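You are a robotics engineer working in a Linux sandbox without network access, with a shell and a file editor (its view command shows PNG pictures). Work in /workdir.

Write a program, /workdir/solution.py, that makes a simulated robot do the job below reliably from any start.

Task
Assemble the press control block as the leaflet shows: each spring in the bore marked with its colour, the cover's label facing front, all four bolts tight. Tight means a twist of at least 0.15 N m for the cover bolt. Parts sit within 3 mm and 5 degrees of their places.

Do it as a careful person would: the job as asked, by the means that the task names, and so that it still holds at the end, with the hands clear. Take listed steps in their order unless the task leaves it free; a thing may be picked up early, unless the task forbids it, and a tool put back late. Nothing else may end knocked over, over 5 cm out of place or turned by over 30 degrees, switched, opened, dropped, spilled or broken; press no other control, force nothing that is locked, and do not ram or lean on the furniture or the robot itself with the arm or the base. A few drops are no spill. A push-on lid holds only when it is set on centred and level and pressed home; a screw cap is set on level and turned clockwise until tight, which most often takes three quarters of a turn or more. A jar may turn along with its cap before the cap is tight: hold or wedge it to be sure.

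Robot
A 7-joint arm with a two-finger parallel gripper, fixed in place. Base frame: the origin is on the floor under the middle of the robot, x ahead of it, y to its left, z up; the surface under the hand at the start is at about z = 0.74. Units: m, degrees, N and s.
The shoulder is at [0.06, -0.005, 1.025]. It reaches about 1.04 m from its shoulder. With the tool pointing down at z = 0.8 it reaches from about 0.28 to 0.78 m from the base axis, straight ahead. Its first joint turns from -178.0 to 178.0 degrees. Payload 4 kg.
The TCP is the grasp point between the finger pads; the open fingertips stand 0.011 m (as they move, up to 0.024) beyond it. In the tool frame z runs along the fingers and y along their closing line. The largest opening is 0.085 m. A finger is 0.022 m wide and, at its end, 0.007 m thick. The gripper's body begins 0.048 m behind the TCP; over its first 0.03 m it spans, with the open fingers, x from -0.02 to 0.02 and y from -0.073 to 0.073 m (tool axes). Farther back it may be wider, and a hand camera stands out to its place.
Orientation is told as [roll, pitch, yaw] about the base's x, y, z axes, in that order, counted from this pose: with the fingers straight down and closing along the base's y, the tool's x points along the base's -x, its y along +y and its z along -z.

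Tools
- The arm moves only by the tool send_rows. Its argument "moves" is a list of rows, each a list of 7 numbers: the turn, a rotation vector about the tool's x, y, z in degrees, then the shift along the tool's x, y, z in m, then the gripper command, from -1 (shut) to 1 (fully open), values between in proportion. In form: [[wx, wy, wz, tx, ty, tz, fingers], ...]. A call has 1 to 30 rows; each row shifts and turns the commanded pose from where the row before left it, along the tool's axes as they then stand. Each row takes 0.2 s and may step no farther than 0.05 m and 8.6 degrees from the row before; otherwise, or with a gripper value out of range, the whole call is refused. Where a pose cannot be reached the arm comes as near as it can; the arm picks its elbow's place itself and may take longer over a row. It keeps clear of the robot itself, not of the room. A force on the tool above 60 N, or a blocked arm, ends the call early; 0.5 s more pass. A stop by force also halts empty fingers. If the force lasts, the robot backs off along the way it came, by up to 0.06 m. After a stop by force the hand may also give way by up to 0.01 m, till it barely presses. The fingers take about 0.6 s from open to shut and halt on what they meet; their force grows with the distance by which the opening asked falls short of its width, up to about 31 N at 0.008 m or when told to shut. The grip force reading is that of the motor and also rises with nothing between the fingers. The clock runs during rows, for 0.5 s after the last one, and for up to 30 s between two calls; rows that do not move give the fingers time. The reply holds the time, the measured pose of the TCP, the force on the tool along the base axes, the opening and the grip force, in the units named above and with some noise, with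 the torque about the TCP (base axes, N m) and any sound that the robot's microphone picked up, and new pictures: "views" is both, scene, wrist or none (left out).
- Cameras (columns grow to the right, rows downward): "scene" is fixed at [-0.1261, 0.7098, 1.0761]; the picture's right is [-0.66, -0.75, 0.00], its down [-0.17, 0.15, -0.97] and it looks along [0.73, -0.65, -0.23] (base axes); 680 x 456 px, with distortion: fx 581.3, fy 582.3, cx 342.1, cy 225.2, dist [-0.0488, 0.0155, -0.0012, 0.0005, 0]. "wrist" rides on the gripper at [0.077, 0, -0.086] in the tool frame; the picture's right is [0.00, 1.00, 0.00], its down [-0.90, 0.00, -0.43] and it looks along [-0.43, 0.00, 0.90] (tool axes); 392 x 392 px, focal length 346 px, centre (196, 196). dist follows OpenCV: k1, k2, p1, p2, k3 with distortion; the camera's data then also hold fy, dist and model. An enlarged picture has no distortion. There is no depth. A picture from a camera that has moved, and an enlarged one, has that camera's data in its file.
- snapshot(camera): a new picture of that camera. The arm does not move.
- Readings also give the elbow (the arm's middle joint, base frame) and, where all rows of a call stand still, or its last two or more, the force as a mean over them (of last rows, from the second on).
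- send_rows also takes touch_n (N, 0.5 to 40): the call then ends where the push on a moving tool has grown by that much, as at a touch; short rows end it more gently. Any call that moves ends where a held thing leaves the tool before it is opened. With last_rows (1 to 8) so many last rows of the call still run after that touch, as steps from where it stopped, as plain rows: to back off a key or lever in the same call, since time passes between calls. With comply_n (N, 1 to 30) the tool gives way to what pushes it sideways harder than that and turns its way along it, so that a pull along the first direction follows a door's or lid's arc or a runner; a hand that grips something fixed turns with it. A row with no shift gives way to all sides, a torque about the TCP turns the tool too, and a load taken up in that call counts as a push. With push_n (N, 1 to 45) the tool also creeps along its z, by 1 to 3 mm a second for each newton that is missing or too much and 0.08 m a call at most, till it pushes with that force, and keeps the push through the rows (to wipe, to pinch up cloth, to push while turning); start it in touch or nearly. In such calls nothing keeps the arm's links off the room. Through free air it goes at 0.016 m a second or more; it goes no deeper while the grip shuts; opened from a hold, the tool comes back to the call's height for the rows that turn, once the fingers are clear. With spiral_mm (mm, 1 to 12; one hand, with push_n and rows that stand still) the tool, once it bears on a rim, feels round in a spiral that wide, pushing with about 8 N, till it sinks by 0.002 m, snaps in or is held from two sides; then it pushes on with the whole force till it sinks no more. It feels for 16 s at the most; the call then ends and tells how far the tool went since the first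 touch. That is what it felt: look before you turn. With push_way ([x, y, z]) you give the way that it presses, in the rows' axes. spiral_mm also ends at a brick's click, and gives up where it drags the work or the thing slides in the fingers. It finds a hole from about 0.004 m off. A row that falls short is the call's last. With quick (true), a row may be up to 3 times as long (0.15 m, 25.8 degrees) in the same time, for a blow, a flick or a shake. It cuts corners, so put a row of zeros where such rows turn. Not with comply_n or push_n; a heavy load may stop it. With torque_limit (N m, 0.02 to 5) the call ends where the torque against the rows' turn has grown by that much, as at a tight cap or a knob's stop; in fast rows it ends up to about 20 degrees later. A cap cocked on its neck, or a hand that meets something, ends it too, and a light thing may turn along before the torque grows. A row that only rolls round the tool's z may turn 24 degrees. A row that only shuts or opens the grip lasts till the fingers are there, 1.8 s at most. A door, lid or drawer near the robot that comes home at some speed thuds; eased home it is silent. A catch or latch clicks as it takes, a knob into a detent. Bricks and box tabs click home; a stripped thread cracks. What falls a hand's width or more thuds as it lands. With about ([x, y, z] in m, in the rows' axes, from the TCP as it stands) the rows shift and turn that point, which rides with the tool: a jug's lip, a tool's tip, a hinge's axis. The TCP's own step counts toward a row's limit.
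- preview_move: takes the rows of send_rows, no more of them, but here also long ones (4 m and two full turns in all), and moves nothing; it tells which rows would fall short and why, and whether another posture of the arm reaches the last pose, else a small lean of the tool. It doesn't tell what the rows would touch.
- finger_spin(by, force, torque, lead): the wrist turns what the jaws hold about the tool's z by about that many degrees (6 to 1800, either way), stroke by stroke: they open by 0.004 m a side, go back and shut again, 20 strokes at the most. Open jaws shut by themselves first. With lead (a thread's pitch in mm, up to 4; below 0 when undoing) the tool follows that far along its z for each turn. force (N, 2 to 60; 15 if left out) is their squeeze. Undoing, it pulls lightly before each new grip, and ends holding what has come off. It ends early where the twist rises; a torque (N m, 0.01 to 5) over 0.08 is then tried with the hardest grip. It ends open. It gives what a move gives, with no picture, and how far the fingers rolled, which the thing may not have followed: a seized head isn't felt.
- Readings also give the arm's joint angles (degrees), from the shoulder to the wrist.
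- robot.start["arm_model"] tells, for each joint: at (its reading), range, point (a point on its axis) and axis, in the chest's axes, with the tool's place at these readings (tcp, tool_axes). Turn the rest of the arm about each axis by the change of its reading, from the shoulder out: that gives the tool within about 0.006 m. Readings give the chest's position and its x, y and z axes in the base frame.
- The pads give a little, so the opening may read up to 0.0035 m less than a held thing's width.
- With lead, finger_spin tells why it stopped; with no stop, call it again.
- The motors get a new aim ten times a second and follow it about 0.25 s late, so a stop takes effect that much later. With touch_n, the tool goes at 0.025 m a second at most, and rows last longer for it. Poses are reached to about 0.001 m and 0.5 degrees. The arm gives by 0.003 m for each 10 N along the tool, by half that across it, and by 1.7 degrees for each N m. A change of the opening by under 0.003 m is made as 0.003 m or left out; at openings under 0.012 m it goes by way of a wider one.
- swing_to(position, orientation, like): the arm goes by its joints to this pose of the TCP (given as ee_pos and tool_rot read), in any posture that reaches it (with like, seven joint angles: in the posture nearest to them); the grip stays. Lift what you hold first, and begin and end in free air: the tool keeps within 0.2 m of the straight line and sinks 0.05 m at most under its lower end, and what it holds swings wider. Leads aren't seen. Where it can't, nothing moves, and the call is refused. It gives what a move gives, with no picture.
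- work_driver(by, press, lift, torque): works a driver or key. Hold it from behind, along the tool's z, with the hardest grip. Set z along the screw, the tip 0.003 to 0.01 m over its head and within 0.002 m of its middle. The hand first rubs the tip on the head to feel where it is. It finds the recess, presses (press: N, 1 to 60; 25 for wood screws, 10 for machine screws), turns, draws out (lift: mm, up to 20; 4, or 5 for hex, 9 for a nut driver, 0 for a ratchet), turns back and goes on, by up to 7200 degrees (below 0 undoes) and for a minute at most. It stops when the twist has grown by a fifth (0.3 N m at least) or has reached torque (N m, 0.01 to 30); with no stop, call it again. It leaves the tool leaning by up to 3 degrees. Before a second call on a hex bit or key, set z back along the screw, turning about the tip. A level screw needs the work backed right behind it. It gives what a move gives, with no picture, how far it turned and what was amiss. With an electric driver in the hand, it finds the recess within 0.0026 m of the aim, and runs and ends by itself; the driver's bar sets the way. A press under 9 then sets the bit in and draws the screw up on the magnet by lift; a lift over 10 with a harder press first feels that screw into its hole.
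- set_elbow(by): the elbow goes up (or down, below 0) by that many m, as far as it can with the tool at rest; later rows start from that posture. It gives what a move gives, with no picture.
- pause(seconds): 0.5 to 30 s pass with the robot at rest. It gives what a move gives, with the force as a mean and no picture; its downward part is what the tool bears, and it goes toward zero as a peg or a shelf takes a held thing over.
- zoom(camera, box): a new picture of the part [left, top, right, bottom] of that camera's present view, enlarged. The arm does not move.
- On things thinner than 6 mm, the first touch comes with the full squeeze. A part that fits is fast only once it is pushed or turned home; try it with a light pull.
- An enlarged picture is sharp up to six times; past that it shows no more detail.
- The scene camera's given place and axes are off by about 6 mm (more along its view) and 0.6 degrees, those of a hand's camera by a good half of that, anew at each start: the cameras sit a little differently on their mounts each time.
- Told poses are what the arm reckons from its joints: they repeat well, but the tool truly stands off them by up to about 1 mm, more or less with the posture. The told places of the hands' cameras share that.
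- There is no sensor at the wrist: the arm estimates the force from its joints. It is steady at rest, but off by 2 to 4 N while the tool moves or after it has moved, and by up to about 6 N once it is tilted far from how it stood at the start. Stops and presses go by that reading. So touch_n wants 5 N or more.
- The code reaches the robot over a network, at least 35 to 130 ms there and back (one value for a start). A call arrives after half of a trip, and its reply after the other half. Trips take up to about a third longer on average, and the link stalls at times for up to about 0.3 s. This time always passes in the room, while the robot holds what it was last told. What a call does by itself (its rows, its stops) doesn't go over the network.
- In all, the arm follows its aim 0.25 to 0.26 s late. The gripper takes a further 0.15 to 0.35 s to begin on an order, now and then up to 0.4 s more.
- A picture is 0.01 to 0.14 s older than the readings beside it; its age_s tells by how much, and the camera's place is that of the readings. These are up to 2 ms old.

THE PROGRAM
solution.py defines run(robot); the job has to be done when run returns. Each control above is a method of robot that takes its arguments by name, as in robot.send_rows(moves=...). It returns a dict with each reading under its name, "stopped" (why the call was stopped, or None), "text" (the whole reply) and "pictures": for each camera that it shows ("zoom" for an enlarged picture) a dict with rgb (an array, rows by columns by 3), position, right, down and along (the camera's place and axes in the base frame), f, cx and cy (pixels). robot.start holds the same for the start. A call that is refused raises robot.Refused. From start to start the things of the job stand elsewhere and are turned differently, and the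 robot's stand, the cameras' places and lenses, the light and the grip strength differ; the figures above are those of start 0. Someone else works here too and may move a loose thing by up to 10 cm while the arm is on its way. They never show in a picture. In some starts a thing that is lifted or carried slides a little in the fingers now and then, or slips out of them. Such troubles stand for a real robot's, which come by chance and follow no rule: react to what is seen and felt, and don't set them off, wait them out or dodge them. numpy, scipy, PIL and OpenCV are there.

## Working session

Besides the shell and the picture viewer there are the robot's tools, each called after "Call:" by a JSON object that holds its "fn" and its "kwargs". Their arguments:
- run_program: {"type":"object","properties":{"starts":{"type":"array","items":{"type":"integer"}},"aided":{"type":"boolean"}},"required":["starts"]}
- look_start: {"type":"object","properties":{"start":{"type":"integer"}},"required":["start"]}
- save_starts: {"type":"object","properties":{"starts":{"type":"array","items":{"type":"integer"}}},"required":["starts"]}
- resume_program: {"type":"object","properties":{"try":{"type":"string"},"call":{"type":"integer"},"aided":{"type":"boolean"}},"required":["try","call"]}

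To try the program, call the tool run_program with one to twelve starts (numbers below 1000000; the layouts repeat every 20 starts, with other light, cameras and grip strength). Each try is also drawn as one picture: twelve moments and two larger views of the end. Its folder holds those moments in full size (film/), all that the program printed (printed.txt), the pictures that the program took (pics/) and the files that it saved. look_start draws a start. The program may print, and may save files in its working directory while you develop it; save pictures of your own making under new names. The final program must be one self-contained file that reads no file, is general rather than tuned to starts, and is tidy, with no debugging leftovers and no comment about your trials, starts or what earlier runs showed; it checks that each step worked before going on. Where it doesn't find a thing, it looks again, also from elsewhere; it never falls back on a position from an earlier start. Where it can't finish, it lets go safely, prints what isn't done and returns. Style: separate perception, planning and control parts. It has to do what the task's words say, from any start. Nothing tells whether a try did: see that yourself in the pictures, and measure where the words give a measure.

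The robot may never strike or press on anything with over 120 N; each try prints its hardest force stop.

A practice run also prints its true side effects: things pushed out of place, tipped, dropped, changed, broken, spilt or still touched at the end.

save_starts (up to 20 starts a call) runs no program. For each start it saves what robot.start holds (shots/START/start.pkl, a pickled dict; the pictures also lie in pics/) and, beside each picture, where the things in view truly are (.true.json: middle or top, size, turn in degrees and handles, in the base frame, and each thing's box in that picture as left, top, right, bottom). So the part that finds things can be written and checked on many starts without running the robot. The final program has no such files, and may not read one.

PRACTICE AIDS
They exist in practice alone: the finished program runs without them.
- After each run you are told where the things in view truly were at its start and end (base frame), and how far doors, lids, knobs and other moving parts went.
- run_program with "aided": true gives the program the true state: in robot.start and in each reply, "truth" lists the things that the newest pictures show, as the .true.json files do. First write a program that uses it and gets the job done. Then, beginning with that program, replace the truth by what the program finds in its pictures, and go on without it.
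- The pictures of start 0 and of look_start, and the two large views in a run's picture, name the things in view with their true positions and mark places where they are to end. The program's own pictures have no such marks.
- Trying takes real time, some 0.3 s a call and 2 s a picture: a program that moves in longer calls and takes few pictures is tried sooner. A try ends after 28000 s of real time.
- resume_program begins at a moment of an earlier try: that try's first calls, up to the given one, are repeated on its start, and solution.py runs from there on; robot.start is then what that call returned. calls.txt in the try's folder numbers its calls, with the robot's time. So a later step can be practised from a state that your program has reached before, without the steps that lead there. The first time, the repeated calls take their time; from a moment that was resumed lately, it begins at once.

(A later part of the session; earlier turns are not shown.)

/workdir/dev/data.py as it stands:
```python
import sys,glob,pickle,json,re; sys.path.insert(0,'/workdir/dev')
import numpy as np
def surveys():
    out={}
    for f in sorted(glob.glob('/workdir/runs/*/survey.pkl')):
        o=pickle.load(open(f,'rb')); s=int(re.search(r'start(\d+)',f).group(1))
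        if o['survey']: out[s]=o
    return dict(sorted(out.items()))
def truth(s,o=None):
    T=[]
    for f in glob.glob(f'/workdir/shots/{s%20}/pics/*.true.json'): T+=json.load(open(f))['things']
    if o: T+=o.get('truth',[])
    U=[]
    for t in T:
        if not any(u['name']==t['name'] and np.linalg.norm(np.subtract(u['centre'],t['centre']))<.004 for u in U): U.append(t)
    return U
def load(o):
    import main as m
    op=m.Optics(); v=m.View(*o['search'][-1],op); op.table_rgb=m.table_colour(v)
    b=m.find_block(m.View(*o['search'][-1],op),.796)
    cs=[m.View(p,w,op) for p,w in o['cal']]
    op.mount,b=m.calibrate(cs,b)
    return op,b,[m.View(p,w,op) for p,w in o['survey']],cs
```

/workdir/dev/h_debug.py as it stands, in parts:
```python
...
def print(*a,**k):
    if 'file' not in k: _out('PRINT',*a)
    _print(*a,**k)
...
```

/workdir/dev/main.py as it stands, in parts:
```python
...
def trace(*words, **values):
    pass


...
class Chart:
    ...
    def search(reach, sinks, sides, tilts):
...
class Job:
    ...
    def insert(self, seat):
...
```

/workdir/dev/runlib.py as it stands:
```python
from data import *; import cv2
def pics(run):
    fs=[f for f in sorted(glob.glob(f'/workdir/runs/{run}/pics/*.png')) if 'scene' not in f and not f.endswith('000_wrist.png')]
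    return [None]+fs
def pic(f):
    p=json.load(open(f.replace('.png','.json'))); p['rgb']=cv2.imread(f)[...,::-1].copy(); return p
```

View /workdir/dev/t.png

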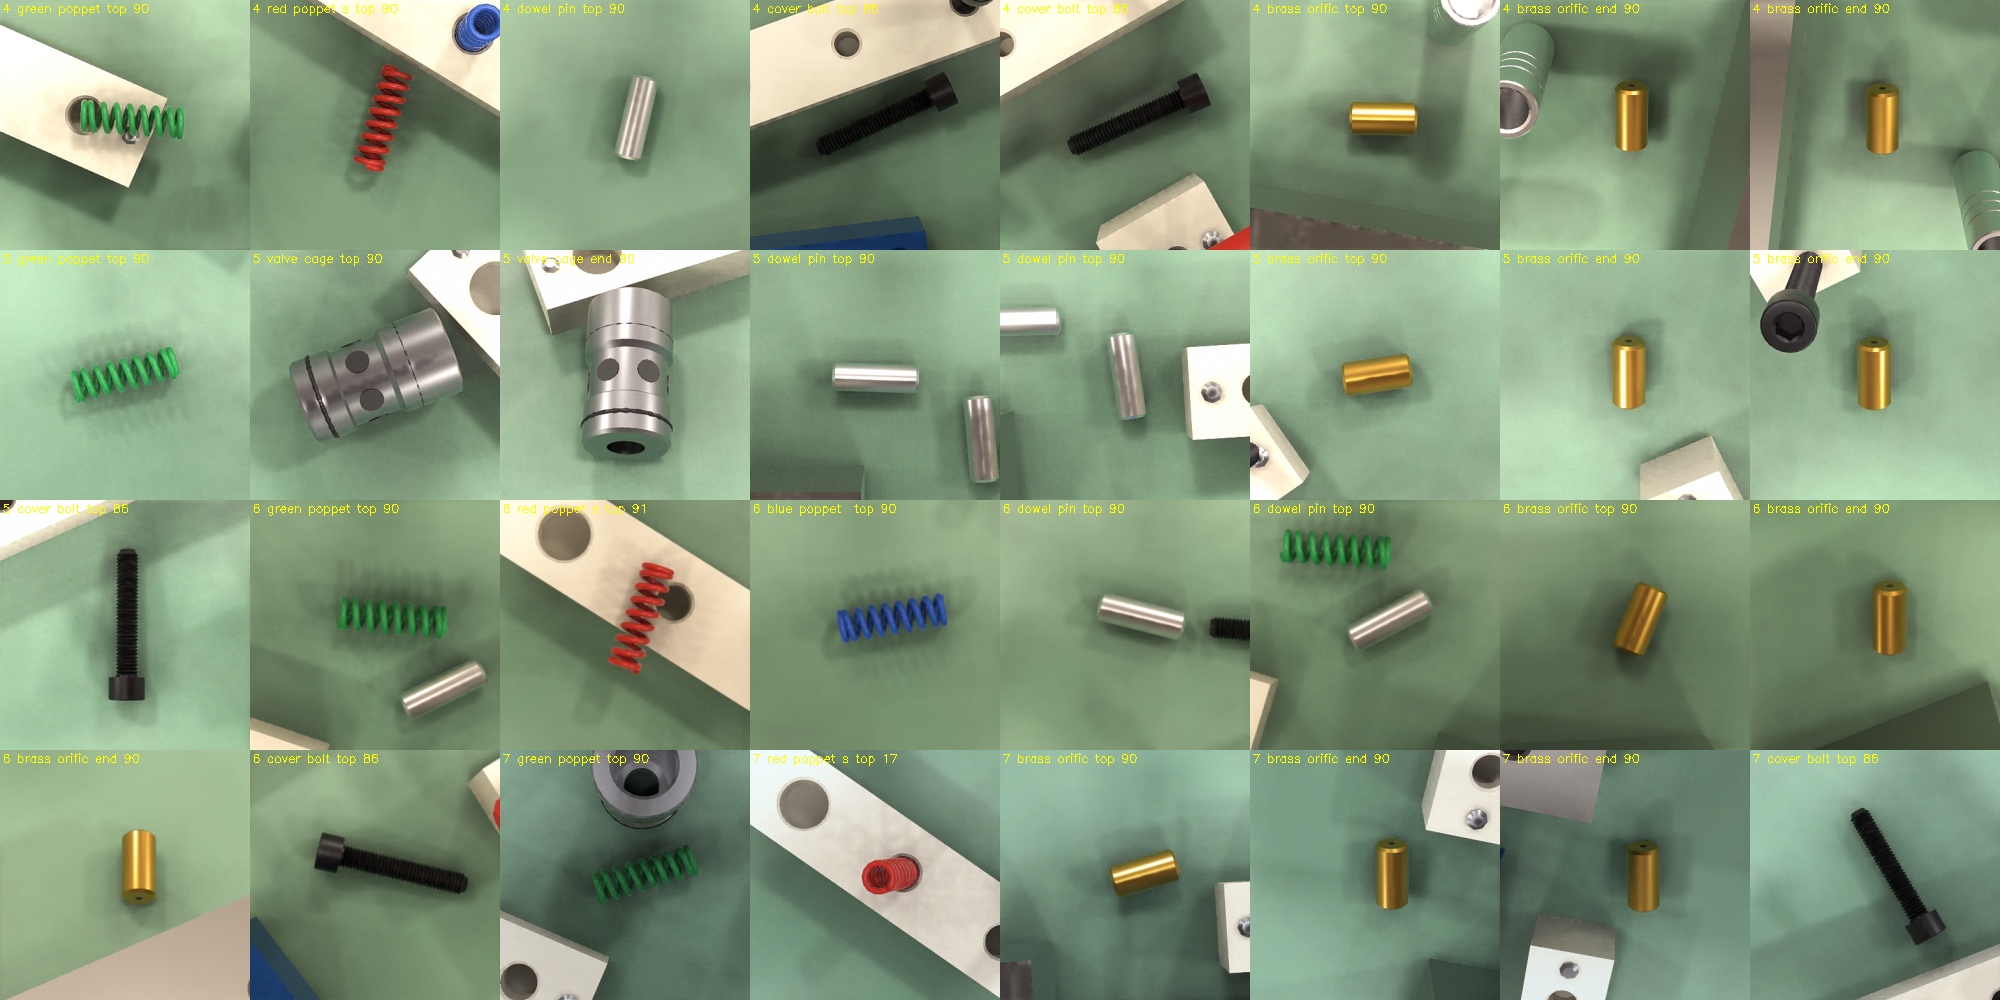

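```bash
cd /workdir; python3 - <<'E'
import sys; sys.path.insert(0,'dev')
from runlib import *
P=pics('021_start12'); ims=[cv2.imread(P[i]) for i in (59,60,61,62,77)]
cv2.imwrite('dev/t.png',np.hstack(ims))
import collections
D=collections.defaultdict(list); I=collections.defaultdict(list)
for f in glob.glob('runs/021*/trace.txt'):
    if 'start15' in f: continue
    for l in open(f):
        m=re.search(r'seated (.*) share=(\S+) shift=\[(.*)\]',l)
        if m: D[m.group(1).split()[-1]].append([float(m.group(2))]+[float(x) for x in m.group(3).split(',')])
        m=re.search(r'plan (\w+ ?\w*)',l)
        if m: k=m.group(1); k='spring' if 'spring' in k else k.split()[0]
        m=re.search(r'insert touched=(\S+) entry=(\S+) drop=(\S+)',l)
        if m: I[k].append([float(x) for x in m.groups()])
for k,v in D.items():
    v=np.array(v); print(k,len(v),'share',np.percentile(v[:,0],[0,10,50]).round(2),'dz',np.percentile(v[:,3],[0,10,50,90,100]).round(1),'xy',np.abs(v[:,1:3]).max().round(1))
for k,v in I.items():
    v=np.array(v); print(k,len(v),'touched',v[:,0].sum(),'entry',np.percentile(v[:,1],[0,10,50,100]).round(1),'drop',np.percentile(v[:,2],[0,50,100]).round(1))
E
grep -h "locate" runs/021*/trace.txt | python3 -c "
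import sys,re,collections,numpy as np
D=collections.defaultdict(list)
for l in sys.stdin:
    m=re.search(r'locate (.*) share=(\S+)',l); D[m.group(1)].append(float(m.group(2)))
for k,v in D.items(): print(k,len(v),np.sort(v)[:9],np.median(v))"
```

```text
cage 31 share [0.69 0.77 0.82] dz [0.1 0.3 0.9 1.3 2.1] xy 1.3
poppet 29 share [0.66 0.74 0.83] dz [-7.6 -0.   0.4  0.9  1.9] xy 1.0
spring 29 share [0.25 0.49 0.71] dz [-5.  -3.8 -1.   6.4 40.3] xy 5.3
orifice 11 share [0.85 0.9  0.93] dz [-1.3 -0.4 -0.3 -0.   0.4] xy 0.6
dowel 20 share [0.72 0.75 0.82] dz [0.1 0.3 0.6 1.2 2. ] xy 1.1
bolt 36 share [0.68 0.77 0.82] dz [-3.8 -0.6  0.   0.8  1.8] xy 2.0
cage 32 touched 1.0 entry [ 2.6 33.1 36.5 37.2] drop [ 7.6  7.6 10.9]
poppet 29 touched 0.0 entry [31.7 32.  35.2 44.1] drop [ 1.  10.9 14.1]
spring 30 touched 1.0 entry [-0.  22.  22.5 28.8] drop [1.  7.6 7.6]
orifice 11 touched 0.0 entry [ 5.   6.8  9.4 11.4] drop [1.  2.7 7. ]
dowel 22 touched 2.0 entry [ 1.4  6.1  6.9 15.5] drop [1.  9.6 9.6]
bolt 36 touched 0.0 entry [38.2 38.7 39.3 40.6] drop [1. 1. 1.]
cage 41 [0.   0.   0.   0.   0.06 0.06 0.66 0.67 0.7 ] 0.82
poppet 30 [0.71 0.81 0.81 0.81 0.83 0.85 0.85 0.85 0.85] 0.9
green spring 10 [0.67 0.74 0.75 0.76 0.79 0.81 0.81 0.82 0.82] 0.8
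red spring 10 [0.67 0.72 0.72 0.74 0.74 0.74 0.79 0.79 0.85] 0.74
blue spring 10 [0.64 0.68 0.68 0.72 0.74 0.74 0.74 0.76 0.81] 0.74
orifice 12 [0.65 0.9  0.91 0.92 0.93 0.94 1.   1.   1.  ] 0.97
dowel 25 [0.61 0.67 0.68 0.79 0.89 0.9  0.92 0.92 0.93] 0.96
bolt 59 [0.62 0.65 0.67 0.68 0.69 0.69 0.69 0.69 0.69] 0.75
```

View /workdir/dev/t.png

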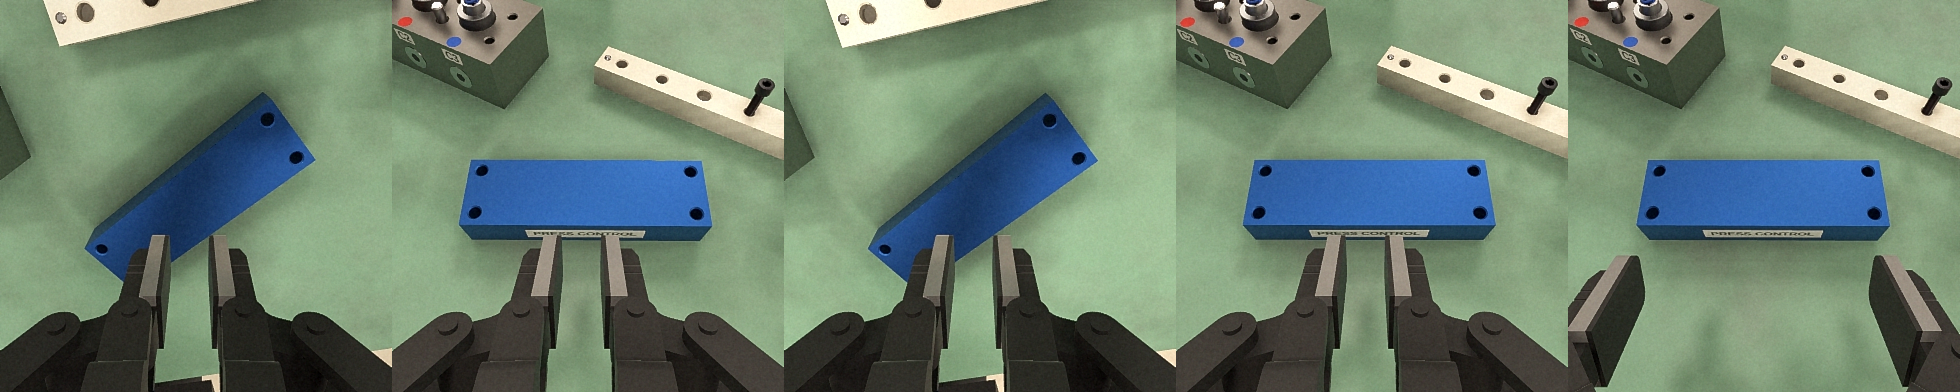

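```bash
cd /workdir; for f in runs/021*/trace.txt; do case $f in *start15*) continue;; esac; grep -B7 -A5 -E "insert touched=1.0 entry=(-?[0-3]\.)" $f | grep -E "plan|HAND|marks|insert|locate" | cut -c1-170 | sed "s|^|${f:9:7} |"; done; python3 - <<'E'
import sys; sys.path.insert(0,'dev')
from runlib import *
P=pics('021_start5'); ims=[cv2.imread(P[i]) for i in (72,73,82,83)]
cv2.imwrite('dev/t.png',np.hstack(ims))
E
```

```text
start10 332 p66 locate dowel share=0.93 moved=[0.31, 0.22, 0.0] painted=1.0 
start10 332 p66 plan dowel 2 lean=0.0 roll=0.0 top=[470.6, -80.48, 770.04] 
start10 346 p67 HAND dowel top=[563.94, 20.95, 862.18] heading=272.6 TRUE d=[-0.0, 0.1, -0.2] tilt=0 yaw=-167.0
start10 346 p67 marks n=1.0 shift=[0.48, 0.58, 0.0] 
start10 349 p67 insert touched=1.0 entry=2.56 drop=9.57 force=[0.9, 1.0, 1.7] 
start10 350 p68 HAND dowel top=[564.81, 20.93, 862.62] heading=272.6 TRUE d=[-0.1, -0.8, -0.6] tilt=0 yaw=-167.0
start10 350 p68 marks n=1.0 shift=[0.13, 0.05, 0.0] 
start10 352 p68 insert touched=0.0 entry=6.73 drop=9.57 force=[-1.2, 0.5, -0.9] 
start12 272 p52 locate dowel share=0.93 moved=[0.32, -0.96, 0.0] painted=1.0 
start12 272 p52 plan dowel 1 lean=0.0 roll=0.0 top=[498.2, 34.25, 769.97] 
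start12 283 p53 HAND dowel top=[595.23, 77.31, 861.19] heading=268.2 TRUE d=[1.3, -0.2, -0.2] tilt=1 yaw=-126.0
start12 283 p53 marks n=2.0 shift=[0.41, 0.14, 0.0] 
start12 286 p53 insert touched=1.0 entry=1.38 drop=1.0 force=[-0.6, 1.9, 1.4] 
start12 287 p54 HAND dowel top=[597.05, 77.18, 861.94] heading=268.0 TRUE d=[1.2, -0.0, 0.1] tilt=1 yaw=-127.0
start12 287 p54 marks n=2.0 shift=[-0.24, -0.38, 0.0] 
start12 290 p54 insert touched=0.0 entry=15.02 drop=1.0 force=[-0.9, 3.6, 1.4] 
start5/ 218 p43 locate red spring share=0.67 moved=[0.39, -0.72, 0.0] painted=1.0 
start5/ 218 p43 plan red spring lean=0.0 roll=0.0 top=[604.02, 377.61, 784.89] 
start5/ 227 p44 HAND red spring top=[578.91, 100.74, 869.14] heading=270.9 TRUE d=[-0.2, 1.1, -0.1] tilt=1 yaw=-35.0
start5/ 227 p44 marks n=1.0 shift=[0.06, 0.23, 0.0] 
start5/ 230 p44 insert touched=1.0 entry=-0.05 drop=7.57 force=[-0.3, 0.9, 0.9] 
start5/ 231 p45 HAND red spring top=[578.65, 100.45, 869.32] heading=270.9 TRUE d=[-0.5, 0.4, -0.3] tilt=2 yaw=-41.0
start5/ 231 p45 marks n=1.0 shift=[0.15, 0.03, 0.0] 
start5/ 234 p45 insert touched=0.0 entry=22.77 drop=7.57 force=[0.2, -0.3, -0.2] 
start6/ 62 p22 locate cage share=0.81 moved=[-1.01, 1.4, 0.0] painted=1.0 
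start6/ 62 p22 plan cage in the green bore lean=0.0 roll=0.0 top=[380.55, 425.18, 794.01] 
start6/ 74 p23 HAND cage top=[580.7, 104.32, 885.7] heading=271.3 TRUE d=[-0.7, -0.7, -0.7] tilt=0 yaw=-59.0
start6/ 74 p23 marks n=1.0 shift=[-0.27, 0.07, 0.0] 
start6/ 77 p23 insert touched=1.0 entry=2.61 drop=7.57 force=[0.2, 2.3, 0.0] 
start6/ 78 p24 HAND cage top=[581.2, 105.4, 885.83] heading=271.3 TRUE d=[-0.6, -0.2, -0.8] tilt=0 yaw=-59.0
start6/ 78 p24 marks n=1.0 shift=[0.05, 0.0, 0.0] 
start6/ 82 p24 insert touched=0.0 entry=36.08 drop=7.57 force=[1.0, 1.4, 2.2] 
```

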